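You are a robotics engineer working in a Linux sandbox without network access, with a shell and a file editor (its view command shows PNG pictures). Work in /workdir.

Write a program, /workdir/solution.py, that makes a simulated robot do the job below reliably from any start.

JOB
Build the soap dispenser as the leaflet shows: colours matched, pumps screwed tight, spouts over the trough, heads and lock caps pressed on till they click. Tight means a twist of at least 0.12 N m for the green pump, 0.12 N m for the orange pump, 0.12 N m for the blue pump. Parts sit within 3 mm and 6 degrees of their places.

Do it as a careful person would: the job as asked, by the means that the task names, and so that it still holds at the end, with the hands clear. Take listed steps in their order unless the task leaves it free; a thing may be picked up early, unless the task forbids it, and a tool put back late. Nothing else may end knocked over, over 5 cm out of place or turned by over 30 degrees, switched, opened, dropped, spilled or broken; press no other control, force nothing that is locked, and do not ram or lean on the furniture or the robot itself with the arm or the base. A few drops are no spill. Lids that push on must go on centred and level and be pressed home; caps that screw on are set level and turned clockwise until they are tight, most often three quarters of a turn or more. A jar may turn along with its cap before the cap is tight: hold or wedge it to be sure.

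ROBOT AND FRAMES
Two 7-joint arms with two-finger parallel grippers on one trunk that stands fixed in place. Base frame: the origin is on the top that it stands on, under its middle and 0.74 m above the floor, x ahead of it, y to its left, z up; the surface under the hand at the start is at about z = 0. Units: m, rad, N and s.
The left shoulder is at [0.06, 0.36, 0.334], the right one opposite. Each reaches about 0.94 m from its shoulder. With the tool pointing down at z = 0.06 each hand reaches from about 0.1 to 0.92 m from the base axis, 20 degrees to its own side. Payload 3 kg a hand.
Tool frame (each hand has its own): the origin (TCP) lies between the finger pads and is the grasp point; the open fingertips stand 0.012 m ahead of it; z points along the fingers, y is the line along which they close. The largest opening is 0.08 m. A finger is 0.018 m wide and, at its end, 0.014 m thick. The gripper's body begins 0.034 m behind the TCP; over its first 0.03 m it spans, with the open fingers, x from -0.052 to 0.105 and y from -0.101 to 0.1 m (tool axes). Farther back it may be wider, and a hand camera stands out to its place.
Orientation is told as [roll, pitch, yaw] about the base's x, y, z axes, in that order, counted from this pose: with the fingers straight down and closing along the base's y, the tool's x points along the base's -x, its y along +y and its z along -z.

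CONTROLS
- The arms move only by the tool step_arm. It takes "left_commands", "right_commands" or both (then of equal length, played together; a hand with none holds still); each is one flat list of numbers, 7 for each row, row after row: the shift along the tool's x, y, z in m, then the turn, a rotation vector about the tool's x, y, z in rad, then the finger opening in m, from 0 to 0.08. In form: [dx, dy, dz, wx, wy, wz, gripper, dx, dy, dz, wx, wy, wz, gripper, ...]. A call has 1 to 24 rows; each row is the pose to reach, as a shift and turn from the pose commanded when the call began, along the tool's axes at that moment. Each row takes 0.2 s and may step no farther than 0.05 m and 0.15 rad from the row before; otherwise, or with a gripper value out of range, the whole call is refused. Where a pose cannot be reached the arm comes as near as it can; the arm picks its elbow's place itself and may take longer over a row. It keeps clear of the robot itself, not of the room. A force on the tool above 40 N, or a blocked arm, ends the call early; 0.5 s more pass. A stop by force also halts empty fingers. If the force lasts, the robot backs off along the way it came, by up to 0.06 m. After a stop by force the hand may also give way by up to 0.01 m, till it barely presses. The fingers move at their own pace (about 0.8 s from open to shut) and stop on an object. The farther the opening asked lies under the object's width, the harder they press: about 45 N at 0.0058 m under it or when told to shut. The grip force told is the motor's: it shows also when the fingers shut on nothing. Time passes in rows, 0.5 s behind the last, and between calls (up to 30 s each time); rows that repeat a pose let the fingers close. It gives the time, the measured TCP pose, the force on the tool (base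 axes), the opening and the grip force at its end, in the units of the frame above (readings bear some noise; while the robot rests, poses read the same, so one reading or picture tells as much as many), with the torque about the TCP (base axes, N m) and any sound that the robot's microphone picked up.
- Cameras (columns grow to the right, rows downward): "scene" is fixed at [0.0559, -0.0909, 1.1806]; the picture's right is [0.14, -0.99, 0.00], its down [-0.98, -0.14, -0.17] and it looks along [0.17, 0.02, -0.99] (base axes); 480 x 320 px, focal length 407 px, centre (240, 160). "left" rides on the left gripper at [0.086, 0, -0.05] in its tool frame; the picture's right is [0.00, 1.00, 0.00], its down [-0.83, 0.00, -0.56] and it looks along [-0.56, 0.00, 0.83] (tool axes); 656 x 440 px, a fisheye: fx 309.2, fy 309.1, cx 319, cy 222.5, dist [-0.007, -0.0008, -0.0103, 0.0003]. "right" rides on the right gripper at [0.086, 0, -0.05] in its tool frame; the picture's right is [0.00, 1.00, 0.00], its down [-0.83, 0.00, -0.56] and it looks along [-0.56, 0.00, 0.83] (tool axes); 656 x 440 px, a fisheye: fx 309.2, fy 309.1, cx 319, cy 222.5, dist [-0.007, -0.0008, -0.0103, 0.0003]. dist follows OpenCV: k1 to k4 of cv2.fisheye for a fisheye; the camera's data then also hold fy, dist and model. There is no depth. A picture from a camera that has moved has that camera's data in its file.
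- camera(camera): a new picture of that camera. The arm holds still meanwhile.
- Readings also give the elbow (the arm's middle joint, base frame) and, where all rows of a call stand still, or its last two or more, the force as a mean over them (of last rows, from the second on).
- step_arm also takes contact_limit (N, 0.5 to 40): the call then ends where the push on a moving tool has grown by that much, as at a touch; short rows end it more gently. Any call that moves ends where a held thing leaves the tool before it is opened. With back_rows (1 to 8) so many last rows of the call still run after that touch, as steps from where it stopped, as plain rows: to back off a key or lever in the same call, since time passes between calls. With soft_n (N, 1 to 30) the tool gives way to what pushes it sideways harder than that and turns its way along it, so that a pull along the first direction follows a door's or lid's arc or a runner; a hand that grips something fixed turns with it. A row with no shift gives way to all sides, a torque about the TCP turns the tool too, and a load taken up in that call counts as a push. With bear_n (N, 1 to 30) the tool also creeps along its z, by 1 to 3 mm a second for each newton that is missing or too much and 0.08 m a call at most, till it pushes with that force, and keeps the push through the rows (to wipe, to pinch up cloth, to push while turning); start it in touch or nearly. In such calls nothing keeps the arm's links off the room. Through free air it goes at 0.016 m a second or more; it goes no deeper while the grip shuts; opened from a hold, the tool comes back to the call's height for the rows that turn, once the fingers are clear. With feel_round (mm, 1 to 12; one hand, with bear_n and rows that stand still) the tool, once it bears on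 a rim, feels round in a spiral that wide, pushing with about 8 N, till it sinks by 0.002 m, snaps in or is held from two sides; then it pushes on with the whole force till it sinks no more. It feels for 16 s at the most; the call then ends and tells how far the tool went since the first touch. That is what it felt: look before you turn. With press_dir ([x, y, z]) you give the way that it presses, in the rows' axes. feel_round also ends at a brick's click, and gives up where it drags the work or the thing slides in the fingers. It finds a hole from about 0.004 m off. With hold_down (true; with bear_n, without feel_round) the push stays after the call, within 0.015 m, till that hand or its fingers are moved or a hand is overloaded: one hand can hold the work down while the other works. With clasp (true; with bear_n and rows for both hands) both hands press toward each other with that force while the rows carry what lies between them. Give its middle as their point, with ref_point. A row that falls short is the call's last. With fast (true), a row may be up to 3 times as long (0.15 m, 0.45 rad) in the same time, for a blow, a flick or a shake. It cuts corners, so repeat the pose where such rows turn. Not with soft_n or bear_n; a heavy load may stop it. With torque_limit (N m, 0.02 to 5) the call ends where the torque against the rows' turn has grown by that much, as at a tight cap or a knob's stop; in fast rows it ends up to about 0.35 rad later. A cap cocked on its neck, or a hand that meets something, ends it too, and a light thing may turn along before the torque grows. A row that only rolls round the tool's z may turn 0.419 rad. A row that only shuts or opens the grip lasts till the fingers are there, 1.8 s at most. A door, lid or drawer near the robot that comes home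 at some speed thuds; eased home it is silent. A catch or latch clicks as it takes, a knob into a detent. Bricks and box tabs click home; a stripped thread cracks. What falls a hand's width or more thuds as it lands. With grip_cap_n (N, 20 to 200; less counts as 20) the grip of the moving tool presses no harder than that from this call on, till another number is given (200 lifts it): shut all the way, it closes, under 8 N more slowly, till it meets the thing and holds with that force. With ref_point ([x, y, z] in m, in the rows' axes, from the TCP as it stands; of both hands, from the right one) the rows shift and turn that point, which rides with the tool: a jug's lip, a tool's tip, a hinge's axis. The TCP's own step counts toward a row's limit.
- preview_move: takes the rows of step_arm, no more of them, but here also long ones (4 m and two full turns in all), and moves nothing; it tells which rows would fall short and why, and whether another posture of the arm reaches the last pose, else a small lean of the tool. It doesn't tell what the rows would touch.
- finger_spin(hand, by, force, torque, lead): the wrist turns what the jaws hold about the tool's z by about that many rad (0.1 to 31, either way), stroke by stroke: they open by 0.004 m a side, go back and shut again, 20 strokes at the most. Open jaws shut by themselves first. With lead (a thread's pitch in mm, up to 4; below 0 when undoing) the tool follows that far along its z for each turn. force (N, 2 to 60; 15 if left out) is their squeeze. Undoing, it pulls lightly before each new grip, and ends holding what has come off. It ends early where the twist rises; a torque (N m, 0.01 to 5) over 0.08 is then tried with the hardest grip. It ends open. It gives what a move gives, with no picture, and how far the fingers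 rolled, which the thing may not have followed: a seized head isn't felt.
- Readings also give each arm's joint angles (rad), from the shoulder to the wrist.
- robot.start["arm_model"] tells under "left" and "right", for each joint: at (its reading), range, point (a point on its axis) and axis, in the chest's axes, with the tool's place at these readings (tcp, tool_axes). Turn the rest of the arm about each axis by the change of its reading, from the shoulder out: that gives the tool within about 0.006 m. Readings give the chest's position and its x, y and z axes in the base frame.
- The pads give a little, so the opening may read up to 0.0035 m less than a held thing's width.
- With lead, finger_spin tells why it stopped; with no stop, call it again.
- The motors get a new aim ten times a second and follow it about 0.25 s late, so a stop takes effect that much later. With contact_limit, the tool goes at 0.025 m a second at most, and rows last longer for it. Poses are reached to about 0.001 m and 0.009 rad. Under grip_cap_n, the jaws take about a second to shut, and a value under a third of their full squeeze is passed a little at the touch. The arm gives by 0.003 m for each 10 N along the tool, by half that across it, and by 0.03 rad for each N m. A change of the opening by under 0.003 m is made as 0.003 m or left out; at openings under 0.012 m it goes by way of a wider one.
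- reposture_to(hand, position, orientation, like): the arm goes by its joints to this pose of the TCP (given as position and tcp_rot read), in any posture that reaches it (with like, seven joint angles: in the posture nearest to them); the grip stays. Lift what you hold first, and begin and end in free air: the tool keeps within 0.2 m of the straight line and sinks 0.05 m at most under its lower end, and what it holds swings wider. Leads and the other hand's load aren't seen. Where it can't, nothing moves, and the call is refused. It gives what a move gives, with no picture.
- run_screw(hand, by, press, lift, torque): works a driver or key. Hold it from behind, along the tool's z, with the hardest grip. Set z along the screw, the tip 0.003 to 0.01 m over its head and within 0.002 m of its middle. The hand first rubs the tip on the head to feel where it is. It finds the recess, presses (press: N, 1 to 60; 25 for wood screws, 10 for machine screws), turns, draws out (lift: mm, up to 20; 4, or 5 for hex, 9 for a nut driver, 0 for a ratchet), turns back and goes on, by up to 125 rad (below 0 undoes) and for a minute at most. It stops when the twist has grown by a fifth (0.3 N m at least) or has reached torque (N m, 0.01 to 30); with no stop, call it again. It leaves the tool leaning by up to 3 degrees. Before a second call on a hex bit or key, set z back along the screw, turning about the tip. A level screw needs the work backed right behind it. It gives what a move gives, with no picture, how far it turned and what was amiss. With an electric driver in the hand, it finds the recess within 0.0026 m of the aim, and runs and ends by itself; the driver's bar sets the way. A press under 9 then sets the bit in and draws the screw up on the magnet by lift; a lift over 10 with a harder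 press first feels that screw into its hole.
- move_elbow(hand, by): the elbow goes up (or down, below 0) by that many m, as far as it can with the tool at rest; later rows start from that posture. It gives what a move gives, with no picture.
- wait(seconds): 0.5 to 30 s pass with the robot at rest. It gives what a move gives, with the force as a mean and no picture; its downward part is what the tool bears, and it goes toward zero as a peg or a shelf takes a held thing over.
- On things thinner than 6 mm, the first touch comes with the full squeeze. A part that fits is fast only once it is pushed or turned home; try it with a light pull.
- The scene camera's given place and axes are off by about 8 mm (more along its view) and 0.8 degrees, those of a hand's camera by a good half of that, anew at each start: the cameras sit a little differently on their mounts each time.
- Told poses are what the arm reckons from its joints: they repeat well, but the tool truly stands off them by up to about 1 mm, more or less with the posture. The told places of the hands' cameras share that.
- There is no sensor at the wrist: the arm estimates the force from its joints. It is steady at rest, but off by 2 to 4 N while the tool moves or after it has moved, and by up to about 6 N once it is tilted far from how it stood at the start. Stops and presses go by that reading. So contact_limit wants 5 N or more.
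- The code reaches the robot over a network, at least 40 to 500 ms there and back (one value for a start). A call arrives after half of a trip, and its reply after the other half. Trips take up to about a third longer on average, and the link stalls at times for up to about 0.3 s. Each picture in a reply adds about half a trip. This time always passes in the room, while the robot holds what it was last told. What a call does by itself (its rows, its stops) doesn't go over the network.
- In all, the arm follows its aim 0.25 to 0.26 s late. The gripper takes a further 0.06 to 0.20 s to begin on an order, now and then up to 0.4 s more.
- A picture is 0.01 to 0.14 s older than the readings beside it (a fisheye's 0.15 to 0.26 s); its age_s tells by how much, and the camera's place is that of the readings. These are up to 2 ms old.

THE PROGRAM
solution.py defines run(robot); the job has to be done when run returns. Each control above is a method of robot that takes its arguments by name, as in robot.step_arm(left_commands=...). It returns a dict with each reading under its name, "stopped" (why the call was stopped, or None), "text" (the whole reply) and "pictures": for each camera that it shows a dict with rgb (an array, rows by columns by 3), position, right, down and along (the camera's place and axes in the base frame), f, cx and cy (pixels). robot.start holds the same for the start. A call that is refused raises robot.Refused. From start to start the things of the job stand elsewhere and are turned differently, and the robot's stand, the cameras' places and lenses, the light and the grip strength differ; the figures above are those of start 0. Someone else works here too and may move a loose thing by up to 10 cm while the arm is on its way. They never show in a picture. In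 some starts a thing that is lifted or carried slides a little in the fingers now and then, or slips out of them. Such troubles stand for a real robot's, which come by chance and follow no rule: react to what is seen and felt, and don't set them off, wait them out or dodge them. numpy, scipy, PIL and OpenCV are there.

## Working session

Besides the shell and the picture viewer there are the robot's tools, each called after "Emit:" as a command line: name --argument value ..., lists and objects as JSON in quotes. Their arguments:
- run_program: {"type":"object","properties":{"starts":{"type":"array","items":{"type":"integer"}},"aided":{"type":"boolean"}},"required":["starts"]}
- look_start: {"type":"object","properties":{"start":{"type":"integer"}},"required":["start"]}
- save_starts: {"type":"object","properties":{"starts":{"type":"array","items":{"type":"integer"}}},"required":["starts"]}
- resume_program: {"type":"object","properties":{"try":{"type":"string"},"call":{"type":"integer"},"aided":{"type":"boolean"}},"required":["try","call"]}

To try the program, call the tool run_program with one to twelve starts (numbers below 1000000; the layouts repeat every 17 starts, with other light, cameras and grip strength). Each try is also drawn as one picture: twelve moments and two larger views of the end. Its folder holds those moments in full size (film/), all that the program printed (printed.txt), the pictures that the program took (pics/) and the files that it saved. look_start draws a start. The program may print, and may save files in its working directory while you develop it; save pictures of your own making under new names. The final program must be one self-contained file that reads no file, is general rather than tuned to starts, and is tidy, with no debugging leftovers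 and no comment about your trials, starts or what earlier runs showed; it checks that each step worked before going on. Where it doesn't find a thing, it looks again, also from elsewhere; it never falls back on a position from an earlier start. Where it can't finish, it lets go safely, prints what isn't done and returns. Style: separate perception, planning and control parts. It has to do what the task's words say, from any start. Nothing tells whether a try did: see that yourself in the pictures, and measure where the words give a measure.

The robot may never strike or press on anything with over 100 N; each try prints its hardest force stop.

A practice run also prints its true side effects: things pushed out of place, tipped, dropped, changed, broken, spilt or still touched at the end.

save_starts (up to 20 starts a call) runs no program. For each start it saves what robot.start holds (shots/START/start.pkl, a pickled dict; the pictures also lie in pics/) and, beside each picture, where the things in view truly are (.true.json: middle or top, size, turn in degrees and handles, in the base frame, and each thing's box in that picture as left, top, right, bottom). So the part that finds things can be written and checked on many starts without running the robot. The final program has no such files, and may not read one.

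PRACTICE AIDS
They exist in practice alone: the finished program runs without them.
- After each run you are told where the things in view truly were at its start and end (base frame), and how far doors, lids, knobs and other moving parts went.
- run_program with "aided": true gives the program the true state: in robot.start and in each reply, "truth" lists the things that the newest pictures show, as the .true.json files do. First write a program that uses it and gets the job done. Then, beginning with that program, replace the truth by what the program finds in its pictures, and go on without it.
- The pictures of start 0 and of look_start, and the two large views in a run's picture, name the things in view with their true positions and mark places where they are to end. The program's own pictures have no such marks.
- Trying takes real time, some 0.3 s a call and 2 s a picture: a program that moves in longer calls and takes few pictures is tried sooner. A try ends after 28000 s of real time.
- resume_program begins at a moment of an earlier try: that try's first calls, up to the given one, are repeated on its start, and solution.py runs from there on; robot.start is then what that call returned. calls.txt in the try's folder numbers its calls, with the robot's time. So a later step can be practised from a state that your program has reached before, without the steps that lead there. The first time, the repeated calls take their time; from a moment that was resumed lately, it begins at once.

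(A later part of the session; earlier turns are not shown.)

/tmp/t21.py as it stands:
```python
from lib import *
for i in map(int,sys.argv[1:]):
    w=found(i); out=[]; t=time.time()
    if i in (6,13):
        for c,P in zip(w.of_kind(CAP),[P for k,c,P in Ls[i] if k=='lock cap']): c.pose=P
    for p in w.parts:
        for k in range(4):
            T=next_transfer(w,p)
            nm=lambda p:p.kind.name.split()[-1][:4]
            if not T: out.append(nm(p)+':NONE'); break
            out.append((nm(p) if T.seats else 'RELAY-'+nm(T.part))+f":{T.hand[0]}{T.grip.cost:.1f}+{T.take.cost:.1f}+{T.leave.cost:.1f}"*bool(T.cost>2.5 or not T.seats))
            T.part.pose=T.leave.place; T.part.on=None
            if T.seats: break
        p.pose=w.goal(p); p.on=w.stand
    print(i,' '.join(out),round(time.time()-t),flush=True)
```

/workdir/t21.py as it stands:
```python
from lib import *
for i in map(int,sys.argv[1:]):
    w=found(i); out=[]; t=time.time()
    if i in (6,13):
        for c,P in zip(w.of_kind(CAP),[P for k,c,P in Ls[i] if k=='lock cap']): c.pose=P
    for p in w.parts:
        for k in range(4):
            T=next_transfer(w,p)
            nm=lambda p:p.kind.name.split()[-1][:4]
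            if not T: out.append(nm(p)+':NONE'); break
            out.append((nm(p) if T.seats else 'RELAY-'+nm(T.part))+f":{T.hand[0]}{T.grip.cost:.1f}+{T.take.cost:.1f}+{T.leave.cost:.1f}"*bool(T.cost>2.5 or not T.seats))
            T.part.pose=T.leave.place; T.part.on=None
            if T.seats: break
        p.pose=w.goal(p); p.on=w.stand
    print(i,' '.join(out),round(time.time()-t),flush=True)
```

```bash
cd /workdir && cat src/g_plan.py
```

```text
# ======================================================================================
# Planning: free space, postures, paths and transfers
# ======================================================================================

# Balls that cover the arm: link, centre in the link's frame, radius (mm).
BALLS = np.array([
    (0, 0, 0, 25, 88), (0, 0, 0, 70, 88), (0, 0, 0, 140, 74), (1, 0, 0, -130, 65), (1, 0, -30, -60, 65),
    (1, 0, -70, 0, 64), (1, 0, 0, 0, 64), (2, 0, 0, 70, 64), (2, 0, -60, 35, 62), (2, 0, -120, 0, 62),
    (2, 0, -180, 0, 62), (3, 0, 0, -90, 60), (3, 40, 25, -45, 58), (3, 83, 55, 0, 58), (4, 0, 0, 0, 58),
    (4, 0, 0, 55, 58), (4, -40, 45, 25, 58), (4, -83, 95, 0, 60), (5, 0, 0, -230, 60), (5, 0, 40, -180, 50),
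    (5, 0, 75, -130, 38), (5, 0, 85, -75, 40), (5, 0, 80, 0, 54), (5, 0, 30, 0, 54), (6, 0, 0, 0, 54),
    (6, 45, 0, 0, 50), (6, 88, 35, 0, 50), (6, 88, -12, 0, 50), (7, 0, 0, 70, 48)])
BALL_LINKS, BALL_CENTRES, BALL_RADII = BALLS[:, 0], MM * BALLS[:, 1:4], MM * BALLS[:, 4]
TRUNK_BALLS, MOVING_BALLS, WRIST_BALLS, ARM_BALLS = slice(0, 10), slice(5, None), slice(20, None), slice(0, 21)

# The plates of the arms, and the foot and the pole of the scene camera.
ROBOT_FITTINGS = Boxes.spanning(
    [((-0.095, 0.08), (side * 0.265, side * 0.455), (0, 0.025)) for side in (-1, 1)]
    + [((-0.045, 0.045), (-0.045, 0.045), (0, 0.06)), ((-0.06, 0.035), (-0.035, 0.035), (0, 0.092)),
       ((-0.1, 0.076), (-0.028, 0.028), (0.09, 0.111)), ((-0.2, 0.022), (-0.028, 0.028), (0.1, 0.3)),
       ((-0.25, 0), (-0.035, 0.035), (0.3, 1.2))])
ROBOT_FEET = Boxes.joined([ROBOT_FITTINGS, Boxes.spanning([((-0.03, 0.13), (side * 0.285, side * 0.435), (0, 0.1)) for side in (-1, 1)])])

FINGER_GAP = 0.0008     # least room at work: for the fingers,
PALM_GAP = 0.0025       # for the rest of the hand,
LINK_GAP = 0.02         # and for the arm
SELF_GAP = 0.0145       # between the parts of one arm
OTHER_GAP = 0.03        # between the two arms
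TRAVEL_GAP = 0.025      # room wanted round the hand and its load on the way
JOINT_SLACK = 0.05
AGILITY = 0.035
PARK = np.array([0, -0.55, 0, -1.75, 0, 1.2, math.pi / 4])
PEER = np.array([0, -0.4, 0, -1.9, 0, 0.95, math.pi / 4])
DOWNWARD = 0.6          # pitch of the tool at which its camera looks straight down


def ball_centres(frames):
    links = frames[..., BALL_LINKS, :3, :]
    return (links[..., :3] @ BALL_CENTRES[:, :, None])[..., 0] + links[..., 3]


def ball_gap(centres, radii, other_centres, other_radii):
    apart = np.linalg.norm(centres[..., :, None, :] - other_centres[..., None, :, :], axis=-1)
    return (apart - radii[:, None] - other_radii).min((-1, -2))


def arm_balls(postures):
    """Centres and radii of the balls that cover both arms."""
    return np.vstack([np.c_[ball_centres(ARMS[hand].frames(postures[hand])), BALL_RADII] for hand in HANDS])


def walls(ahead, left):
    return Boxes.spanning([((ahead, 2), (-2, 2), (0, 2)), ((-2, 2), (left, 2), (0, 2))])


def blanket(height, beyond=-2):
    """A layer that stands for whatever may be on the table."""
    return Boxes.spanning([((beyond, 2), (-2, 2), (-1, height))])


class Space:
    """The free space of one arm among the given things, above the given height and beside the other arm."""

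    def __init__(self, world, hand, things, above=0.0, other_posture=PARK):
        self.arm = ARMS[hand]
        self.posture = world.postures[hand]
        frames = ARMS[OTHER[hand]].frames(other_posture)
        self.other_centres = ball_centres(frames)
        room = [blanket(above), ROBOT_FITTINGS, world.room, hand_boxes(WIDEST).at(frames[-1]).grown(0.01)]
        self.obstacles = Boxes.joined(room + [thing.hull for thing in things])

    def gap(self, boxes, tools, enough=TRAVEL_GAP):
        """Room round boxes that ride with the tool, at each of the tool's poses."""
        return boxes.at(np.asarray(tools)).gaps_to(self.obstacles, enough).min(-1)

    def lets_work(self, tools, opening):
        return self.gap(PALM, tools, 0.01).min() > PALM_GAP and self.gap(fingers(opening), tools, 0.003).min() > FINGER_GAP

    def arm_gap(self, frames, boxes):
        """Room to spare round the links, and between the parts of the robot."""
        centres = ball_centres(frames)
        moving, radii = centres[..., MOVING_BALLS, :], BALL_RADII[MOVING_BALLS]
        low, high = self.obstacles.bounds()
        cloud, margin = moving.reshape(-1, len(radii), 3), radii[:, None] + LINK_GAP + 0.03
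        within = (low[:, None] < cloud.max(0) + margin) & (high[:, None] > cloud.min(0) - margin)
        near = self.obstacles[within.all(2).any(1)]
        to_room = (near.gaps_to_points(moving).min(-1, initial=1) - radii).min(-1) - LINK_GAP
        hand = boxes.at(frames[..., -1, :, :])
        to_hand = (hand.gaps_to_points(centres[..., ARM_BALLS, :]).min(-1) - BALL_RADII[ARM_BALLS]).min(-1) - SELF_GAP
        to_trunk = ball_gap(centres[..., WRIST_BALLS, :], BALL_RADII[WRIST_BALLS], centres[..., TRUNK_BALLS, :], BALL_RADII[TRUNK_BALLS])
        other_radii = BALL_RADII + np.where(BALL_LINKS > 0, OTHER_GAP, SELF_GAP)
        to_other = np.minimum((hand.gaps_to_points(self.other_centres).min(-1) - other_radii).min(-1),
                              ball_gap(moving, radii, self.other_centres, other_radii))
        return np.minimum.reduce([to_room, to_hand, to_trunk - SELF_GAP, to_other])

    def strain(self, postures):
        """How awkward the postures are: near a joint's limit, stretched out, folded up or twisted."""
        slack = np.maximum(self.arm.slack(postures), 0.01)
        stretch, fold = np.maximum(postures[..., 3] + 1.5, 0), np.maximum(-2.8 - postures[..., 3], 0)
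        return 0.04 / slack + 1.2 * stretch ** 2 + 8 * fold + 0.08 * postures[..., 2] ** 2 + 0.08 * postures[..., 4] ** 2

    def course(self, tools, boxes=PALM, postures=None):
        """The easiest way for the arm to carry the tool through the poses: its cost and its posture at each."""
        tools = densely(tools)
        postures = self.arm.postures(tools[0]) if postures is None else postures
        postures = postures[self.arm.slack(postures) > JOINT_SLACK]
        postures = postures[np.argsort(self.strain(postures))]
        tracks = postures[::max(1, len(postures) // 40), None]
        for tool in tools[1:]:
            if len(tracks):
                postures, reached = self.arm.follow(tracks[:, -1], tool)
                good = reached & (self.arm.slack(postures) > JOINT_SLACK) & (postures[:, 3] < -0.55)
                good &= np.abs(postures - tracks[:, -1]).max(1) < 0.5
                tracks = np.concatenate([tracks, postures[:, None]], 1)[good]
        costs = self.strain(tracks).max(1) + 0.05 * np.abs(tracks[:, -1] - self.posture).max(1)
        best = None
        for first in range(0, len(tracks), 8):
            some = np.argsort(costs)[first:first + 8]
            if best and costs[some[0]] > best[0]:
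                break
            frames = self.arm.frames(tracks[some])
            for index, gap, agility in zip(some, self.arm_gap(frames, boxes).min(1), self.arm.agility(frames).min(1)):
                cost = costs[index] + 15 * max(0, 0.03 - gap) + 30 * max(0, 2 * AGILITY - agility)
                if gap > 0 and agility > AGILITY and (not best or cost < best[0]):
                    best = cost, tracks[index]
        return best

    def detours(self, goal):
        """Random postures through which a path may lead: beside the straight way, and with the tool near its ends."""
        ends = np.array([self.posture, goal])
        vias = ends[0] + RANDOM.uniform(-0.3, 1.3, (250, 1)).clip(0, 1) * (ends[1] - ends[0])
        vias += RANDOM.uniform(0, 1, (250, 1)) * (PARK - vias) * (0.3, 1, 0.5, 1, 0.5, 1, 0.1)
        vias += RANDOM.uniform(0, 0.4, (250, 1)) * RANDOM.normal(size=(250, 7))
        joint_steps = np.linalg.pinv(self.arm.jacobian(self.arm.frames(ends)), 0.03)[..., :3]
        near_ends = ends[:, None] + RANDOM.normal((0, 0, 0.05), 0.08, (2, 40, 3)) @ joint_steps.swapaxes(1, 2)
        vias = np.vstack([vias, *near_ends])
        return vias[self.arm.slack(vias) > 0.08]

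    def path(self, goal, boxes, above):
        """Postures that lead by straight joint moves from the present one to the goal, or None.

        The arm keeps above the given height. Where an end lacks room or height, the way may lack as much near that end.
        """
        def rooms(frames):
            tools, balls = frames[:, -1], (ball_centres(frames)[..., 2] - BALL_RADII)[:, MOVING_BALLS]
            return (np.c_[self.gap(boxes, tools), boxes.at(tools).bounds()[0][..., 2].min(1) - above],
                    np.c_[self.arm_gap(frames, boxes), balls.min(1) - LINK_GAP - above])

        ends = self.arm.frames(np.array([self.posture, goal]))
        hand_ends, link_ends = rooms(ends)
        hand_ends -= 0.3 * np.abs(hand_ends) + 0.001
        link_least = np.minimum(0, link_ends.min(0) - 0.002)
        agility = min(AGILITY, 0.7 * self.arm.agility(ends).min())

        def free(postures):
            frames = self.arm.frames(postures)
            away = np.linalg.norm(frames[:, None, -1, :3, 3] - ends[:, -1, :3, 3], axis=2)
            hand_least = np.minimum((hand_ends + 0.1 * away[..., None]).min(1), TRAVEL_GAP - 0.001)
            hand_rooms, link_rooms = rooms(frames)
            return (hand_rooms > hand_least).all(1) & (link_rooms > link_least).all(1) & (self.arm.agility(frames) > agility)

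        @functools.cache
        def linked(i, j):
            count = 2 + int(np.abs(nodes[i] - nodes[j]).sum() / 0.04)
            postures = np.linspace(nodes[i], nodes[j], count)
            return free(postures[count // 8::max(1, count // 4)]).all() and free(postures).all()

        nodes = np.array([self.posture, goal])
        if linked(0, 1):
            return [goal]
        vias = self.detours(goal)
        nodes = np.vstack([nodes, vias[free(vias)]])
        lengths = np.linalg.norm(nodes[:, None] - nodes, axis=2) + 0.3
        for _ in range(700):
            total, before = csgraph.dijkstra(lengths, indices=0, return_predecessors=True)
            if np.isinf(total[1]):
                break
            route = [1]
            while route[0]:
                route.insert(0, before[route[0]])
            blocked = next((step for step in zip(route, route[1:]) if not linked(*sorted(step))), None)
            if blocked is None:
                return list(nodes[route[1:]])
            lengths[blocked] = lengths[blocked[::-1]] = 0
        return None


def densely(tools, step=0.02, turn=0.2):
    """The poses with more between them, on straight lines."""
    dense = [tools[0]]
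    for a, b in zip(tools, tools[1:]):
        count = math.ceil(max(distance(a, b) / step, angle_between(a, b) / turn, 0.01))
        dense += between(a, b, np.arange(1, count + 1) / count)
    return dense


def hand_boxes(opening, part=None, held=None):
    """Boxes round the hand and round the part that it holds, in the tool's frame."""
    return Boxes.joined([PALM, fingers(opening)] + ([part.kind.shape.hull.at(held)] if part else []))


@dataclass
class Load:
    """A part in a hand."""
    part: Thing
    grip: Grip
    held: np.ndarray        # the part's pose in the tool's frame
    origin: np.ndarray      # where it was taken from


@dataclass
class Visit:
    """How the hand comes to a part's place: the tool's poses from there outward, and the posture at the last."""
    place: np.ndarray
    tools: list
    posture: np.ndarray
    cost: float
    short: float = 0.0      # the part is let go that far over its place


@dataclass
class Transfer:
    """One carry of a part, to its seat or to a free spot of the table."""
    part: Thing
    hand: str
    grip: Grip
    take: Visit
    leave: Visit = None
    seats: bool = False

    @property
    def cost(self):
        return self.grip.cost + self.take.cost + (self.leave.cost if self.leave else 0)


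def ways_out(tool, rise, boxes):
    """Ways from a working pose into free air, with their costs: straight up, on along the fingers, over the clutter."""
    clear = raised(tool, rise + 0.006)
    back = -tool[:3, 2]
    steps = ((0.04, 0), (0, 0.04), (0.07, 0), (0.1, 0), (0.14, 0), (0.02, 0))
    for index, (along, up) in enumerate(steps):
        bend = shifted(clear, along * back + (0, 0, up))
        lacking = max(0, CLUTTER + TRAVEL_GAP - boxes.at(bend).bounds()[0][:, 2].min())
        for rest in sorted({lacking, lacking + 0.04, lacking / 2, 0}):
            yield 0.02 * index + 4 * abs(rest - lacking), [tool, clear, bend, raised(bend, rest)]


def visit(space, part, places, held, opening, rise):
    """The best visit to one of the places, for a part that lies at held in the tool's frame."""
    loaded = hand_boxes(opening, part, held)
    outer = Boxes.joined([loaded, fingers(WIDEST)])
    load = part.kind.shape.hull.at(held)
    working = np.array(places) @ inverse(held)
    palm_gaps, finger_gaps = space.gap(PALM, working, 0.015), space.gap(fingers(opening), working, 0.003)
    crowding = 25 * (0.015 - palm_gaps) + 100 * (0.003 - finger_gaps)
    fitting = np.flatnonzero((palm_gaps > PALM_GAP) & (finger_gaps > FINGER_GAP))
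    reached = [(crowding[index] + course[0], index) for index in fitting for course in [space.course([working[index]], loaded)] if course]
    best = None
    for least, index in sorted(reached)[:6]:
        if best and least + 0.15 > best.cost:
            break
        costs, ways = zip(*ways_out(working[index], rise, outer))
        rooms = space.gap(outer, [way[-1] for way in ways])
        costs = costs + 40 * (TRAVEL_GAP - rooms) + crowding[index]
        for cost, room, tools in sorted(zip(costs, rooms, ways), key=lambda option: option[0]):
            if best and cost > best.cost:
                break
            if room > 0.008 and space.lets_work(densely(tools, 0.01), opening):
                course = space.gap(load, densely(tools[1:], 0.01)[1:], 0.003).min() > 0.001 and space.course(tools, loaded)
                if course:
                    if not best or cost + course[0] < best.cost:
                        best = Visit(places[index], tools, course[1][-1], cost + course[0])
                    break
    return best


def spaces_among(world, things):
    return {hand: Space(world, hand, things) for hand in HANDS}


def taking(space, part, start, grip):
    """The best visit that takes the part at start with this grip, or None."""
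    held = inverse(grip.tool)
    if (space.arm.hand, grip) in part.failed or PALM.gaps_to(part.kind.shape.hull.at(held), 0.01).min() < PALM_GAP:
        return None
    places = [place @ grip.landing @ held for place in alike(part, start)]
    return visit(space, part, places, held, grip.open, max(part.kind.lift, part.kind.entry * part.askew))


def takes(spaces, part, start, grips):
    """The ways to take the part at start, the plainest grips first."""
    for grip, hand in itertools.product(sorted(grips, key=lambda grip: grip.cost), HANDS):
        take = taking(spaces[hand], part, start, grip)
        if take:
            yield Transfer(part, hand, grip, take)


def varied(grip, turn, rough):
    """A grip near the given one. A rough one may also be askew and off centre."""
    spare = min(abs(grip.drag) + 0.003, (WIDEST - grip.width - 0.008) / 2)
    rise, shift, tilt, slew, drag = RANDOM.uniform(-1, 1, 5) * (0.002, 0.004, 0.11, 0.13 * rough, 0.005 * rough)
    tool = turn @ raised(grip.tool, rise) @ pose((shift, 0, 0), (0, tilt, 0))
    return Grip(tool, grip.width, max(grip.cost, ROUGH * rough), np.clip(grip.drag + drag, -spare, spare), slew)


def odd_grips(spaces, part, place, rough):
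    """For a cramped place: the roomiest of many grips that lie between the usual ones."""
    feet = arm_balls({hand: PARK for hand in HANDS})[np.tile(BALL_LINKS == 0, 2)]
    space, fitting, rated = spaces[HANDS[0]], [], []
    for usual in part.kind.grips if rough else part.kind.fine_grips:
        odd = [varied(usual, turn, rough) for turn in part.kind.symmetries * (240 // part.kind.turns)]
        tools = np.array([place @ grip.landing for grip in odd])
        rooms = np.minimum.reduce([(PALM.at(tools).gaps_to_points(feet[:, :3]).min(-1) - feet[:, 3]).min(-1) - SELF_GAP,
                                   space.gap(PALM, tools) - PALM_GAP, 4 * (space.gap(fingers(usual.open), tools) - FINGER_GAP)])
        fitting += [(rooms[index], odd[index], tools[index]) for index in np.flatnonzero(rooms > 0)[:40]]
    for index, space in itertools.product(RANDOM.permutation(len(fitting))[:400], spaces.values()):
        room, grip, tool = fitting[index]
        postures = space.arm.postures(tool, 40)
        postures = postures[space.arm.slack(postures) > JOINT_SLACK]
        if len(postures):
            rated.append((min(room, space.arm_gap(space.arm.frames(postures), PALM).max()), grip))
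    return list(dict.fromkeys(grip for room, grip in sorted(rated, key=lambda option: -option[0]) if room > 0))[:30]


def leaving(space, part, place, grip, held, rise):
    """The best visit that leaves the part at the place, or a little over it where the fingers need the room."""
    for short in sorted({0, part.kind.fall}):
        leave = visit(space, part, alike(part, raised(place, short)), held, grip.open, max(rise - short, 0.004))
        if leave:
            return replace(leave, place=raised(leave.place, -short), short=short)
    return None


class Seating:
    """The ways to carry a part to its seat in one grip, among the given things."""

    def __init__(self, world, part, things):
        self.part, self.goal, self.spaces = part, world.goal(part), spaces_among(world, things)
        self.leave = functools.cache(self._leave)

    def _leave(self, hand, grip):
        return leaving(self.spaces[hand], self.part, self.goal, grip, inverse(grip.tool), self.part.kind.entry)

    def _reached_with(self, grips):
        return any((hand, grip) not in self.part.failed and self.leave(hand, grip) for grip in grips for hand in HANDS)

    def grips(self):
        """The grips worth trying: the usual ones, or odd ones where those do not reach the seat; none if it is shut off."""
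        grips = self.part.kind.fine_grips
        if not self._reached_with(grips):
            grips = odd_grips(self.spaces, self.part, raised(self.goal, self.part.kind.fall), False)
        return sorted(grips, key=lambda grip: grip.cost) if self._reached_with(grips) else []

    def cheapest(self, start):
        """The cheapest way from start, or None."""
        best = None
        for grip, hand in itertools.product(self.grips, HANDS):
            if best and grip.cost + 0.2 > best.cost:
                break
            take = self.leave(hand, grip) and taking(self.spaces[hand], self.part, start, grip)
            way = take and Transfer(self.part, hand, grip, take, self.leave(hand, grip), True)
            if way and (not best or way.cost < best.cost):
                best = way
        return best


def easiest_takes(world, part, things, count, grips=None):
    ways = itertools.islice(takes(spaces_among(world, things), part, part.pose, grips or part.kind.grips), count)
    return sorted(ways, key=lambda way: way.cost)


def ease(world, part, things):
    return min([way.cost for way in easiest_takes(world, part, things, 2)], default=np.inf)


def at_its_turn(world, part):
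    """The other things as they will stand once all parts before this one are seated."""
    earlier = world.parts[:world.parts.index(part)]
    return [replace(other, pose=world.goal(other)) for other in earlier] + world.besides(part, *earlier)


def free_spots(world, part, hand):
    """Places on the table for the part, far from everything else and handy for the hand; the best first."""
    low, high = np.maximum(world.table[0] + 0.15, (0.14, -0.75)), np.minimum(world.table[1] - 0.15, (0.62, 0.75))
    yaws = np.arange(0, 2 * math.pi / part.kind.turns, math.pi / 4)
    spots = np.array([planar(x, y, 0, yaw) for x in np.arange(low[0], high[0], 0.04)
                      for y in np.arange(low[1], high[1], 0.04) for yaw in yaws])
    column = part.kind.shape.outline.grown(np.array([0, 0, 0.1]))
    others = Boxes.joined([ROBOT_FEET] + [thing.hull for thing in world.besides(part)])
    room = column.at(spots).gaps_to(others, 0.12)[:, 0]
    reach = np.linalg.norm(spots[:, :2, 3] - ARMS[hand].base[:2, 3], axis=1)
    onward = np.linalg.norm(spots[:, :2, 3] - world.stand.pose[:2, 3], axis=1)
    costs = 4 * np.maximum(np.abs(reach - 0.45) - 0.12, 0) + onward - 12 * room
    chosen = []
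    for index in np.argsort(costs):
        if room[index] > 0.03 and all(distance(spots[index], spot) + 0.1 * angle_between(spots[index], spot) > 0.07 for spot in chosen):
            chosen.append(spots[index])
            yield spots[index]
            if len(chosen) == 20:
                return


class Relaying:
    """The ways to set a part down on a free spot, from which it can go on to its seat."""

    def __init__(self, world, part):
        self.world, self.part = world, part
        self.spaces = spaces_among(world, world.besides(part))
        self.seating = Seating(world, part, at_its_turn(world, part))
        self.stands_up = functools.cache(lambda hand, grip: self.upright(hand, grip, inverse(grip.tool)))

    def _visits(self, hand, grip, held, rests):
        """Visits to the free spots: the easy ones as they come, then the others."""
        hard = []
        for spot, rest in itertools.product(free_spots(self.world, self.part, hand), rests):
            leave = leaving(self.spaces[hand], self.part, spot @ rest, grip, held, 0)
            if leave and leave.cost < 2.5:
                yield leave
            elif leave:
                hard.append(leave)
        yield from sorted(hard, key=lambda leave: leave.cost)[:4]

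    def upright(self, hand, grip, held, limit=np.inf):
        """A visit that leaves the part upright where it can be seated for less than the limit, or None."""
        for leave in self._visits(hand, grip, held, [np.eye(4)]):
            onward = self.seating.cheapest(leave.place)
            if onward and onward.cost < limit:
                return leave
        return None

    def flat(self, hand, grip, held):
        """A visit that lays a plate flat where another grip can stand it up, or None."""
        for leave in self._visits(hand, grip, held, [FLAT, planar(yaw=math.pi) @ FLAT]) if self.part.kind is PLATE else ():
            ways = takes(self.spaces, self.part, leave.place, RIGHTING)
            if any(way.take.cost < 2 and self.stands_up(way.hand, way.grip) for way in ways):
                return leave
        return None


def relay(world, part, limit=np.inf, grips=None):
    """A way to bring the part out into the open, or None."""
    relaying = Relaying(world, part)
    if part.kind is PUMP or not relaying.seating.grips:
        return None
    ways = easiest_takes(world, part, world.besides(part), 12, grips)[:5]
    for leave in [functools.partial(relaying.upright, limit=limit)] + [relaying.flat] * math.isinf(limit):
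        for way in ways:
            way.leave = leave(way.hand, way.grip, inverse(way.grip.tool))
            if way.leave:
                return way
    return None


def hemmed_in(world, part):
    """A way to bring a part out into the open that none of the usual grips can take, or None."""
    odd = odd_grips(spaces_among(world, world.besides(part)), part, part.pose, True)
    return relay(world, part, grips=odd) if odd else None


def near(thing, other, reach):
    return thing.kind.shape.outline.at(thing.pose).gaps_to(other.kind.shape.outline.at(other.pose), reach)[0] < reach


def next_transfer(world, part):
    """The next carry on the way to seating the part, or None.

    A later part that the growing dispenser would shut in is fetched out first. A part that cannot go to its seat
    in one grip is set down in the open. If no hand can get at it or at its seat, a neighbour is.
    """
    loose = [other for other in world.parts if other is not part and other.loose]
    for other in loose:
        if near(other, world.stand, 0.12):
            later = ease(world, other, at_its_turn(world, other))
            now = ease(world, other, world.besides(other)) if later > 2 else later
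            way = hemmed_in(world, other) if np.isinf(now) else later > now + 1.5 and relay(world, other)
            if way:
                return way
    seating = Seating(world, part, world.besides(part))
    way = seating.cheapest(part.pose)
    if way and way.cost < way.take.cost + ROUGH:
        return way
    way = relay(world, part, way.cost - way.take.cost - 1 if way else np.inf) or way
    cramped = part if seating.grips else replace(part, pose=seating.goal)
    neighbours = sorted((other for other in loose if near(other, cramped, 0.1)), key=lambda other: distance(other.pose, cramped.pose))
    return way or next(filter(None, (relay(world, other) for other in neighbours)), None) or hemmed_in(world, part)


def placing(world, hand, load, seats):
    """Where a load goes: to its seat if that is wanted and can be done, or else to a free spot, or back."""
    part, grip, held, relaying = load.part, load.grip, load.held, Relaying(world, load.part)
    space = relaying.spaces[hand]
    seat = seats and not grip.rough and leaving(space, part, world.goal(part), grip, held, part.kind.entry)
    leave = (seat or part.kind is not PUMP and relaying.upright(hand, grip, held) or relaying.flat(hand, grip, held)
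             or leaving(space, part, load.origin, grip, held, part.kind.lift))
    return Transfer(part, hand, grip, None, leave, bool(seat))


@dataclass
class Stance:
    """How a hand works straight down on a seated part: the tool's poses from there upward, and its sweep to each side."""
    hand: str
    tools: list
    posture: np.ndarray
    sweep: float


def stance(world, part, height, opening, sweeps):
    """The easiest stance with the tool that high over the part's seat, or None."""
    best, boxes = (np.inf, None), hand_boxes(opening)
    for hand, space in spaces_among(world, world.besides(part)).items():
        for sweep, yaw in itertools.product(sweeps, np.radians(np.arange(0, 360, 30))):
            tool = world.goal(part) @ planar(z=height, yaw=yaw) @ TOOL_DOWN
            tools = [tool @ planar(yaw=sweep), tool @ planar(yaw=-sweep), tool @ planar(z=-0.06)]
            course = space.lets_work(densely(tools), opening) and space.course(tools, boxes)
            cost = course and course[0] + 2 * (sweeps[0] - sweep) - 100 * space.gap(fingers(opening), densely(tools), 0.008).min()
            if course and cost < best[0]:
                best = cost, Stance(hand, [tool, tools[-1]], course[1][-1], sweep)
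    return best[1]


def sight(point, ray, yaw, pitch, mount):
    """The tool's pose at which the point lies at the end of the ray, which is told in the camera's frame."""
    tool = planar(yaw=yaw) @ pose(turn=(0, pitch, 0)) @ TOOL_DOWN
    return shifted(tool, point - apply(tool @ mount, ray))


def vantages(world, hands, point, distances, count, taken=()):
    """Hands and postures that show the point from as many different sides as possible, in a handy order.

    A hand with a load looks past it.
    """
    options = []
    for hand in hands:
        space, boxes, mount = Space(world, hand.name, world.things, CLUTTER + 0.015), hand.boxes, hand.camera.mount
        ray = unit(np.array([0.7 if hand.load else 0, 0, 1]))
        for yaw, pitch in itertools.product(np.radians(np.arange(-135, 181, 45) + RANDOM.uniform(-15, 15)), (0, DOWNWARD)):
            for away in distances:
                tool = sight(point, away * ray, yaw, pitch, mount)
                course = space.gap(boxes, [tool])[0] >= TRAVEL_GAP and space.course([tool], boxes)
                if course:
                    options.append((course[0] + 3 * away, hand.name, course[1][-1], tool @ mount))
                    break
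    chosen = []
    while options and len(chosen) < count:
        eyes = [*taken, *(option[3] for option in chosen)]
        novelty = [min([angle_between(eye, other) + 4 * distance(eye, other) for other in eyes], default=0) - cost
                   for cost, _, _, eye in options]
        chosen.append(options.pop(np.argmax(novelty)))
    return [(hand, posture) for _, hand, posture, _ in sorted(chosen, key=lambda option: (option[1], option[2][6]))]
```

```bash
cd /workdir && cat src/j_job.py src/i_scout.py
```

```text
# ======================================================================================
# The job: building the dispenser
# ======================================================================================

ATTEMPTS = 12
GOES_ON = {PUMP: BOTTLE, HEAD: PUMP}
LEAD = 0.0032 / (2 * math.pi)       # of a pump's thread, for each radian
THREAD = 11.0                       # a pump is not expected to be tight before it has turned that far
TIGHT = 0.4                         # well over the twist that is asked, since its reading is coarse


def corrected(tools, first):
    """The poses, moved together so that they begin at first."""
    return [first @ inverse(tools[0]) @ tool for tool in tools]


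def far_apart(a, b):
    return distance(a, b) > 8 * MM or angle_between(a, b) > 0.15


def screwed(tool, turn):
    return tool @ planar(z=LEAD * turn, yaw=turn)


class Builder:
    """Carries out the steps of the leaflet and checks each of them."""

    def __init__(self, robot):
        self.robot, self.world = robot, World()
        self.crew = Crew(robot, self.world)
        self.scout = Scout(self.world, self.crew)

    def build(self):
        self.scout.calibrate(self.scout.learn_room())
        self.scout.survey(recalibrate=True)
        for part in self.world.parts:
            for attempt in range(ATTEMPTS):
                try:
                    if attempt:
                        self.recover(afresh=attempt % 2 == 0)
                    self.install(part)
                    break
                except Trouble as trouble:
                    print(f"{part}: {trouble}")
            else:
                return

    def install(self, part):
        for _ in range(8):
            if not part.seated:
                self.carry(part)
        if not part.seated:
            raise Trouble("it does not get to its seat")
        if not part.done:
            self.screw(part) if part.kind is PUMP else self.tap_home(part)

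    def recover(self, afresh):
        """Gets the hands clear and finds out what has changed. To begin afresh, a load is set down first."""
        for hand in self.crew:
            hand.retreat()
        hand = self.crew.loaded
        if hand:
            part, grip = hand.load.part, hand.load.grip
            if self.scout.seek_stand(hand) and not afresh:
                return
            self.set_down()
            part.failed.add((hand.name, grip))
        self.scout.survey()

    def set_down(self):
        for _ in range(3):
            hand = self.crew.loaded
            if hand:
                self.put(placing(self.world, hand.name, hand.load, False))

    def carry(self, part):
        """One carry that brings the part nearer to its seat."""
        world, hand = self.world, self.crew.loaded
        if world.stand.pose is None or part.pose is None:
            raise Trouble("it is nowhere to be seen")
        if hand:
            self.put(placing(world, hand.name, hand.load, hand.load.part is part))
            return
        way = next_transfer(world, part)
        if not way:
            part.failed.clear()
            raise Trouble("no hand can get at it")
        try:
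            if not self.take(way):
                return
        except Blocked:
            way.part.failed.add((way.hand, way.grip))
            if self.crew.hands[way.hand].stopped != OUT_OF_REACH:
                raise
        else:
            self.put(way)

    def take(self, way):
        """Picks the part up. Tells whether it did: one that is not quite where it was thought to be needs a new plan."""
        world, part, believed = self.world, way.part, way.part.pose
        hand = self.crew.bring(way.hand, way.take.posture)
        views = [hand.look()]
        if part.on:
            sighted(world, part.on, views)
        if not sighted(world, part, views):
            raise Trouble(f"the {part} is not where it was")
        if far_apart(part.pose, believed):
            return False
        hand.open_to(way.grip.open)
        hand.way_out = [part.pose @ inverse(believed) @ tool for tool in way.take.tools]
        if not hand.creep(*hand.way_out[-1:1:-1]):
            raise Blocked("something is in the way")
        if not examine(world, part, views + [hand.look()]):
            raise Trouble(f"the {part} is not where it was")
        if far_apart(part.pose, believed):
            return False
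        tools = hand.way_out = [part.pose @ inverse(believed) @ tool for tool in way.take.tools]
        to_table = fingers(way.grip.open).at(tools[0]).bounds()[0][:, 2].min() < 1.5 * MM
        free = hand.creep(tools[1]) and hand.creep(raised(tools[0], -2 * MM * to_table), gently=to_table)
        if not free and distance(hand.pose, tools[0]) > 2.5 * MM:
            raise Blocked("something is in the way")
        if not hand.close_on(part, way.grip):
            hand.open_to(way.grip.open)
            raise Blocked("the fingers missed it")
        if not hand.retreat():
            hand.let_go()
            hand.way_out, part.askew = tools, True
            raise Blocked(f"the {part} does not come free")
        return True

    def aim(self, hand, way, closely):
        """Looks at the part in the fingers and at its seat. Gives the part's place and the tool's pose for it."""
        world, part, place, view = self.world, way.part, way.leave.place, hand.look()
        hand.load.held = fit_in_hand(world, part, hand.load.held, view).pose
        if way.seats:
            if not (confirm(world, world.stand, [view], 1, or_hide=True) if closely else
                    sighted(world, world.stand, [self.look_past_bar(hand) if part.kind is BAR else view])):
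                raise Trouble("the stand is not where it was")
            place = world.goal(part, place)
            if closely and part.kind in GOES_ON:
                below = world.part(GOES_ON[part.kind], part.colour)
                confirm(world, below, [view], 0.7)
                place[:2, 3] = below.pose[:2, 3]
        return place, place @ inverse(hand.load.held)

    def look_past_bar(self, hand):
        """The bar in the hand hides the stand, unless the hand steps aside."""
        space, here = Space(self.world, hand.name, self.world.things), hand.aim
        for side in (0.06, -0.06, 0):
            aside = shifted(here, side * self.world.stand.pose[:3, 1])
            if space.gap(hand.boxes, [aside])[0] > 0.01 and space.course([here, aside], hand.boxes, hand.posture[None]):
                break
        hand.move(aside)
        return hand.look()

    def put(self, way):
        """Brings the part in the hand to its place and lets go of it, unless that needs a new plan."""
        world, part, kind, leave = self.world, way.part, way.part.kind, way.leave
        if not leave:
            raise Trouble(f"there is no room to set the {part} down")
        hand = self.crew.bring(way.hand, leave.posture)
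        place, tool = self.aim(hand, way, closely=False)
        if far_apart(raised(tool, leave.short), leave.tools[0]):
            return
        hand.way_out = corrected(leave.tools, raised(tool, leave.short))
        above = min(kind.entry, 0.021) + 0.004 if way.seats else leave.short + 0.008
        if not hand.creep(*hand.way_out[-1:0:-1], raised(tool, above)):
            above = hand.pose[2, 3] - tool[2, 3] + 0.004
            if above > kind.entry + 0.016 or not hand.move(raised(tool, above)):
                raise Trouble("something is in the way")
        place, tool = self.aim(hand, way, closely=True)
        low, high = kind.shape.outline.bounds()
        hand.steer(raised(tool, above), apply(hand.load.held, [(low[0, 0], 0, 0), (high[0, 0], 0, 0)]))
        hand.creep(raised(hand.aim, (leave.short or -0.005) - above), gently=True)
        if way.seats:
            self.seat(hand, leave.short)
        hand.way_out = corrected(leave.tools, hand.aim)
        hand.let_go()
        part.pose, part.on = place, world.stand if way.seats else None
        part.failed.clear()
        self.check(hand, part)

    def seat(self, hand, short):
        """Feels the part into its seat if it has touched down on a rim, and presses it home if it clicks in."""
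        part = hand.load.part

        def height():
            return part.pose[2, 3] - part.seat[2, 3] - part.kind.proud - short

        rim = min(part.kind.entry - part.kind.proud - short, part.kind.snag)
        for _ in range(3):
            before = height()
            if before < min(0.003, rim / 3) or hand.clicked:
                break
            hand.bear(10, feel_round=4)
            if height() > before - 1.5 * MM:
                break
        if part.kind in (CAP, HEAD):
            for force in (15, 22, 30, 30):
                if not hand.clicked and height() < rim + 4 * MM:
                    hand.bear(force)
            part.fast = hand.clicked
        if not part.fast and height() > 0.6 * rim:
            raise Trouble("it does not go into its seat")
        if short and height() < -MM:
            hand.move(raised(hand.aim, -height()))

    def check(self, hand, part):
        """Leaves a part that was just let go, and makes sure that it has stayed where it was put."""
        hand.move(*hand.way_out[1:3])
        views = [hand.look()]
        hand.retreat()
        if part.seated and part.kind in (PLATE, TROUGH, BAR):
            views += self.scout.views_of(part.pose[:3, 3], (0.2, 0.26, 0.33), 2, [hand], unlike=views)
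        if not (part.fast or fit_in_seat(self.world, part, views) if part.seated else sighted(self.world, part, views)):
            part.on, part.askew = None, True
            raise Trouble(f"the {part} did not stay as it was put")

    def work_on(self, part, height, opening, sweeps):
        """Brings a hand over a seated part. Gives the hand, the tool's pose for its work, and its sweep."""
        world, believed = self.world, self.world.stand.pose
        plan = stance(world, part, height, opening, sweeps)
        if not plan:
            raise Trouble("no hand can get at it")
        hand = self.crew.bring(plan.hand, plan.posture)
        views = [hand.look()]
        if not sighted(world, world.stand, views) or far_apart(world.stand.pose, believed):
            raise Trouble("the stand is not where it was")
        found = fit_in_seat(world, part, views)
        if not found:
            part.on, part.askew = None, True
            raise Trouble("it is not on its seat")
        tool = world.stand.pose @ inverse(believed) @ plan.tools[0]
        tool[:2, 3] = found.pose[:2, 3]
        hand.open_to(opening)
        hand.way_out = corrected(plan.tools, tool)
        return hand, tool, plan.sweep

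    def tap_home(self, part):
        """Presses a cap or a head home with the shut fingertips, harder than a push with a set force can."""
        top = part.kind.shape.outline.bounds()[1][0, 2]
        hand, tool, _ = self.work_on(part, top + FINGER_AHEAD, 0, [0])
        hand.clicked = False
        hand.creep(raised(tool, -0.003))
        for depth in (0.007, 0.01, 0.013):
            if not hand.clicked:
                hand.move(raised(hand.pose, -depth), step=0.002)
        part.fast = hand.clicked or hand.pose[2, 3] < tool[2, 3] + part.kind.proud / 2
        hand.retreat()
        if not part.fast:
            raise Trouble("it does not click home")

    def screw(self, pump):
        """Turns the pump clockwise, stroke by stroke, till the twist is high and stays so."""
        opening = 0.042
        hand, tool, sweep = self.work_on(pump, 0.019, opening, [0.9, 0.6, 0.35])
        start, slack, tight = screwed(tool, -sweep), [], False
        hand.move(raised(start, 0.04))
        try:
            for count in range(math.ceil(THREAD / sweep) + 2):
                if not (hand.move(start) if count else hand.creep(start)):
                    raise Trouble("something is in the way")
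                hand.open_to(0)
                if not hand.spans(pump.kind.grips[0].width):
                    raise Trouble("the fingers missed it")
                tight = self.stroke(hand, 2 * sweep, slack, TIGHT if pump.turned + 2 * sweep > THREAD else 2 * TIGHT)
                pump.turned += angle_between(start, hand.pose)
                hand.open_to(opening)
                if tight:
                    break
        finally:
            hand.open_to(opening)
            hand.way_out = [raised(hand.aim, 0.06)]
        hand.retreat()
        if not tight:
            raise Trouble("it turns without getting tight")
        found = pump.turned < THREAD and fit_in_seat(self.world, pump, [hand.look()])
        if found and found.pose[2, 3] > pump.seat[2, 3] + pump.kind.proud / 2:
            raise Trouble("it binds before it is down")
        pump.fast = True

    @staticmethod
    def stroke(hand, turn, slack, limit):
        """Turns what the hand grips; where it resists, in small steps. Tells whether the twist passes the limit and stays up.

        The readings of the twist that were taken without a load are gathered in slack.
        """
        def twist_after(step):
            hand.play([screwed(hand.aim, step)] * 2)
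            return hand.torque[2] - np.mean(slack)

        start, twists = hand.aim, []
        slack.append(hand.torque[2])
        if hand.move(screwed(start, turn), torque_limit=0.2):
            slack.append(hand.torque[2])
        while len(twists) < 7 and angle_between(start, hand.aim) < turn - 0.05:
            twists.append(twist_after(0.07))
            if max(sum(twists[-count:]) / math.sqrt(count) for count in (1, 2, 3)) > limit:
                if twists[-1] > 1.5 * TIGHT or twist_after(0.03) + twist_after(0.03) > 1.3 * TIGHT:
                    return True
        return False

    def finish(self):
        """Leaves nothing in the hands, takes them out of the way and tells what is not done."""
        for step in (self.set_down, self.crew.park):
            try:
                step()
            except (Trouble, self.robot.Refused) as trouble:
                print(trouble)
        missing = [str(part) for part in self.world.parts if not part.done]
        print("not done: " + ", ".join(missing) if missing else "the dispenser is built")


def run(robot):
    builder = Builder(robot)
    try:
        builder.build()
    except (Trouble, robot.Refused) as trouble:
        print(trouble)
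    builder.finish()
# ======================================================================================
# The job: getting to know the room and the things
# ======================================================================================

# Grids of points over which the table is searched, one after another: their x, and their y from the stand's.
SWEEPS = (((0.13, 0.42), (-0.39, -0.13, 0.13, 0.39)), ((0.02, 0.28, 0.55), (-0.52, -0.26, 0, 0.26, 0.52)),
          ((0.15, 0.4), (-0.65, -0.2, 0.2, 0.65)))


class Scout:
    """Takes the pictures that tell where the room and the things are."""

    def __init__(self, world, crew):
        self.world, self.crew = world, crew

    def views_from(self, stations):
        views = []
        for name, posture in stations:
            try:
                views.append(self.crew.bring(name, posture).look())
            except Blocked as trouble:
                print(f"a view is left out: {trouble}")
        return views

    def views_of(self, point, distances, count, hands=None, unlike=()):
        return self.views_from(vantages(self.world, hands or self.crew, point, distances, count, [view.pose for view in unlike]))

    def overview(self):
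        return self.views_from([(name, posture) for name in HANDS for posture in (PEER, PARK)])

    def learn_room(self):
        """Raises the hands and finds the table, the walls and the leaflet from above."""
        world = self.world
        ahead, left = np.max([hand.pose[:2, 3] for hand in self.crew], 0) + 0.13
        world.room = Boxes.joined([blanket(0.28, beyond=0.42), walls(max(0.75, ahead), max(0.5, left))])
        for hand in self.crew:
            hand.move(raised(hand.aim, 0.1))
        self.crew.park()
        views = self.overview()
        for hand in self.crew:
            hand.camera.table_tint = table_tint([view for view in views if view.camera is hand.camera])
        world.table = Survey(views).table()
        world.leaflet.pose = find_leaflet(world, views)
        if world.leaflet.pose is not None:
            world.room = walls(*world.table[1])
        return views

    def calibrate(self, views):
        """Learns how each camera truly sits on its hand, from views all round the stand."""
        world = self.world
        for hand in self.crew:
            for _ in range(3):
                matches = survey_of(world, views).matches(world.stand, np.eye(4), 1)
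                if matches:
                    place = matches[0][1]
                    around = self.views_of(place[:3, 3] + (0, 0, 0.02), (0.27, 0.35), 8, [hand])
                    trials = [calibrate(world.stand, place @ planar(yaw=twin), around, [world.leaflet])
                              for twin in STAND.twins if around]
                    support, mount = max(trials, key=lambda trial: trial[0], default=(0, None))
                    if support > 0.65:
                        hand.camera.mount = mount
                        break
                views = self.overview()
            else:
                print(f"the {hand.name} camera stays as it was told")

    def survey(self, recalibrate=False):
        """Finds everything anew. Looks closer at what has fallen or is in doubt, and elsewhere for what is missing."""
        world, views = self.world, [hand.look() for hand in self.crew] + self.overview()
        if world.stand.pose is None:
            world.stand.pose = getattr(survey_of(world, views).find(world.stand), "pose", None)
        middle = np.mean(world.table, 0)[1] if world.stand.pose is None else world.stand.pose[1, 3]
        unsure = [part for part in world.parts if part.askew]
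        for tries, (xs, ys) in enumerate(SWEEPS):
            sought = {thing: thing.pose for thing in unsure if thing.pose is not None}
            if not tries or len(sought) < len(unsure):
                views += self.sweep(xs, middle + np.array(ys))
            for thing, place in sought.items():
                thing.askew |= tries > 1 and thing in world.parts
                views += self.views_of(place[:3, 3], (0.22, 0.28, 0.35), 4 if thing.askew else 2)
            doubtful = locate(world, views)
            if recalibrate and not tries:
                marks = [thing for thing in world.besides(*doubtful) if thing.kind not in (LEAFLET, CRADLE, PLATE, CAP)]
                Adjustment(marks, views, world.besides(*marks)).refine()
                doubtful = locate(world, views)
            strayed = [thing for thing, place in sought.items() if thing.askew and distance(thing.pose, place) > 0.05]
            unsure = doubtful + [thing for thing in strayed if thing not in doubtful]
            if not unsure:
                break

    def seek_stand(self, hand):
        """Looks for the stand round its last known place. Tells whether it was found."""
        views = self.views_of(self.world.stand.pose[:3, 3], (0.3, 0.38), 3, [hand])
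        return bool(views) and relocate_stand(self.world, views)

    def sweep(self, xs, ys):
        stations = [station for x in xs for y in ys for station in vantages(self.world, self.crew, (x, y, 0), (0.35,), 1)]
        return self.views_from(sorted(stations, key=lambda station: (station[0], station[1][0])))
```

```bash
cd /workdir && cat src/h_control.py; (timeout 560 python t21.py 11 0 1 2 > /tmp/a.txt 2>&1 &  timeout 560 python t21.py 6 7 9 12 > /tmp/b.txt 2>&1; wait); cat /tmp/a.txt /tmp/b.txt
```

```text
# ======================================================================================
# Control: one hand's moves, grip and camera
# ======================================================================================

SWING = np.array([0.9] * 6 + [2.0])     # longest move of each joint in one call
TOUCH = 8                               # force that counts as a touch
OUT_OF_REACH = "out of reach"


class Trouble(Exception):
    """A step did not go as planned."""


class Blocked(Trouble):
    """The hand does not get to where it was meant to go."""


def floats(values):
    return [float(value) for value in np.ravel(values)]


class Hand:
    """Drives one arm and keeps its latest readings."""

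    def __init__(self, robot, world, name):
        self.robot, self.world, self.name = robot, world, name
        self.arm = ARMS[name]
        self.camera = None
        self.load = None
        self.way_out = []       # poses that lead from the place of work into free air
        self.clicked = False
        self._read(robot.start)
        self.aim = self.pose
        self.opening = min(WIDEST, self.width)

    def _read(self, reply):
        def reading(key):
            return reply[f"{self.name}_{key}"]

        self.pose = pose(reading("position"), Rotation.from_euler("xyz", reading("tcp_rot")).as_rotvec()) @ TOOL_DOWN
        self.force, self.torque = np.array(reading("contact_force")), np.array(reading("torque"))
        self.width = reading("gripper_width")
        self.world.postures[self.name] = self.arm.from_readings(np.array(reading("joint angles")))
        self.stopped = reply.get("stopped") or OUT_OF_REACH * (OUT_OF_REACH in reply.get("text", ""))
        self.clicked |= any(sound in (reply.get("heard") or "") for sound in ("snap", "click"))
        if self.stopped:
            self.aim = self.pose
        if self.load:
            self._mind_load()

    def _mind_load(self):
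        part = self.load.part
        part.pose = self.pose @ self.load.held
        if "left the tool" in self.stopped or not self.spans(self.load.grip.width):
            part.pose = raised(part.pose, -part.hull.bounds()[0][:, 2].min())
            part.in_hand, part.askew, self.load = False, True, None
            raise Trouble(f"the {part} has slipped out of the fingers")

    @property
    def posture(self):
        return self.world.postures[self.name]

    @property
    def boxes(self):
        return hand_boxes(self.width, self.load.part, self.load.held) if self.load else hand_boxes(self.width)

    def play(self, tools, **options):
        """Runs the tool through the poses, one row each. Tells whether it got to the end."""
        for first in range(0, len(tools), 24):
            steps = [inverse(self.aim) @ tool for tool in tools[first:first + 24]]
            rows = [[*step[:3, 3], *turn_of(step), self.opening] for step in steps]
            reply = self.robot.step_arm(**{f"{self.name}_commands": floats(rows)}, **options)
            self.aim = self.aim @ pose(steps[-1][:3, 3], turn_of(steps[-1]))
            self._read(reply)
            if self.stopped:
                return False
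        return True

    def move(self, *tools, step=0.025, **options):
        return self.play(densely([self.aim, *tools], step, 0.12)[1:], **options)

    def open_to(self, opening):
        if opening != self.opening:
            self.opening = opening
            self.play([self.aim])

    def creep(self, *tools, gently=False):
        """Moves on till the first touch; gently where one is expected. Tells whether there was none."""
        return self.move(*tools, step=0.0025 if gently else 0.008, contact_limit=TOUCH)

    def steer(self, tool, points):
        """Goes to the pose, and makes up for sticking joints till the points, which ride with the tool, are in line."""
        self.move(tool)
        for _ in range(3):
            if np.linalg.norm((apply(self.pose, points) - apply(tool, points))[:, :2], axis=1).max() < 0.5 * MM:
                break
            self.move(*between(self.aim, tool @ inverse(self.pose) @ self.aim, [0.6]))

    def bear(self, force, **options):
        """Pushes straight down for a second."""
        self.play([self.aim] * 5, bear_n=force, press_dir=floats(-self.aim[2, :3]), **options)
        self.aim = self.pose

    def retreat(self):
        """Goes on along the way out, if it is still on it, and opens empty fingers. Tells whether it got to the end."""
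        free = self.move(*[tool for tool in self.way_out if tool[2, 3] > self.pose[2, 3] + MM])
        self.way_out = []
        if free and not self.load:
            self.open_to(WIDEST)
        return free

    def spans(self, width):
        """Whether the shut fingers have something of that width between them."""
        return max(0.3 * width, width - 6 * MM) < self.width < width + 3 * MM

    def close_on(self, part, grip):
        """Shuts the fingers, which centre and square the part between them. Tells whether they hold it."""
        self.open_to(0)
        if self.spans(grip.width):
            meant = inverse(grip.tool)
            off = (inverse(self.pose) @ part.pose - meant)[:3, 3] * (1, 0, 1)
            self.load = Load(part, grip, shifted(meant, off * (np.linalg.norm(off) < 3 * MM)), part.pose)
            part.in_hand, part.on, part.askew, self.clicked = True, None, False, False
        return part.in_hand

    def let_go(self):
        load, self.load = self.load, None
        load.part.in_hand = False
        self.open_to(load.grip.open)

    def swing(self, posture, split=True):
        """A straight move of the joints. One that is refused is tried in halves, and then as a move of the tool."""
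        tool = self.arm.tool(posture)
        angles = Rotation.from_matrix((tool @ TOOL_DOWN)[:3, :3]).as_euler("xyz")
        try:
            reply = self.robot.reposture_to(hand=self.name, position=floats(tool[:3, 3]), orientation=floats(angles),
                                            like=floats(self.arm.to_readings(posture)))
        except self.robot.Refused:
            if split:
                self.swing((self.posture + posture) / 2, False)
                self.swing(posture, False)
            else:
                self.move(*self.arm.tool(np.linspace(self.posture, posture, 6)[1:]))
        else:
            self.aim = tool
            self._read(reply)
        if self.stopped:
            raise Blocked(f"the {self.name} arm was stopped on its way: {self.stopped}")

    def route(self, posture):
        """A path round everything that is known, and over the clutter if there is one; or None."""
        space = Space(self.world, self.name, self.world.things, other_posture=self.world.postures[OTHER[self.name]])
        return space.path(posture, self.boxes, CLUTTER) or space.path(posture, self.boxes, 0)

    def travel(self, posture):
        self.retreat()
        path = self.route(posture)
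        if not path and self.pose[2, 3] < 0.3 and self.creep(raised(self.aim, 0.05)):
            path = self.route(posture)
        if not path:
            raise Blocked(f"the {self.name} arm finds no free path")
        for goal in path:
            count = math.ceil(np.abs((goal - self.posture) / SWING).max())
            for stop in np.linspace(self.posture, goal, count + 1)[1:]:
                self.swing(stop)

    def look(self):
        self._read(self.robot.wait(seconds=0.5))
        picture = self.robot.camera(camera=self.name)["pictures"][self.name]
        if self.camera is None:
            axes = Rotation.from_matrix(np.c_[picture["right"], picture["down"], picture["along"]])
            self.camera = Camera(inverse(self.pose) @ pose(picture["position"], axes.as_rotvec()), np.zeros(2))
        load = self.load and self.load.part.kind.shape.hull.at(self.load.held)
        return View(picture, self.pose, self.width, self.camera, arm_balls(self.world.postures), load)


class Crew:
    """Both hands. Only one of them is away from its parking posture at a time."""

    def __init__(self, robot, world):
        self.hands = {name: Hand(robot, world, name) for name in HANDS}

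    def __iter__(self):
        return iter(self.hands.values())

    @property
    def loaded(self):
        return next((hand for hand in self if hand.load), None)

    def park(self, names=HANDS):
        for name in names:
            if np.abs(self.hands[name].posture - PARK).max() > 0.05:
                self.hands[name].travel(PARK)

    def bring(self, name, posture):
        self.park([OTHER[name]])
        self.hands[name].travel(posture)
        return self.hands[name]
11 plat plat:r2.0+0.4+0.3 plat:l2.3+1.6+0.2 trou bott bott bott RELAY-bar:r6.1+0.3+0.3 bar cap cap pump pump pump head head head 50
0 RELAY-bar:l0.0+0.1+0.3 plat plat plat trou bott bott bott bar cap cap pump pump pump head head head:r0.9+1.8+0.2 62
1 RELAY-bar:r0.0+0.3+0.3 RELAY-plat:l1.1+1.9+0.2 plat:l2.3+0.2+2.4 plat:l3.2+0.8+0.4 RELAY-plat:l1.2+0.4+0.2 plat:l0.0+0.1+2.5 trou:l1.6+0.2+2.8 bott:r1.2+1.9+0.4 bott bott bar cap cap pump pump pump head:l1.5+4.4+1.7 head head 329
2 RELAY-bar:l0.0+0.3+0.3 plat plat plat:l2.3+1.6+0.2 trou bott bott bott bar cap cap pump pump pump RELAY-head:r4.3+2.0+0.4 head head head 59
6 RELAY-bar:l0.0+0.4+0.3 plat plat plat trou bott bott bott bar cap cap:l1.2+1.6+0.2 pump pump pump head head:r1.8+0.5+0.2 head 45
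7 RELAY-bar:l0.0+0.3+0.3 plat plat plat trou:l2.3+0.7+0.6 bott bott RELAY-bott:r4.9+1.2+0.1 bott bar cap cap pump pump pump head head head 45
9 RELAY-bar:r0.0+0.4+0.3 RELAY-plat:l2.2+0.9+1.0 plat plat:l3.2+0.5+0.4 plat:l0.9+0.6+1.3 trou:l1.3+0.3+1.8 bott bott bott bar cap cap pump pump pump head head head 49
12 RELAY-bar:l0.0+0.1+0.3 plat plat:l2.9+0.4+0.4 plat:r0.6+1.0+1.9 trou bott bott bott bar cap:r1.2+1.3+0.1 cap pump pump pump head head:r1.8+0.2+1.4 head 118
```

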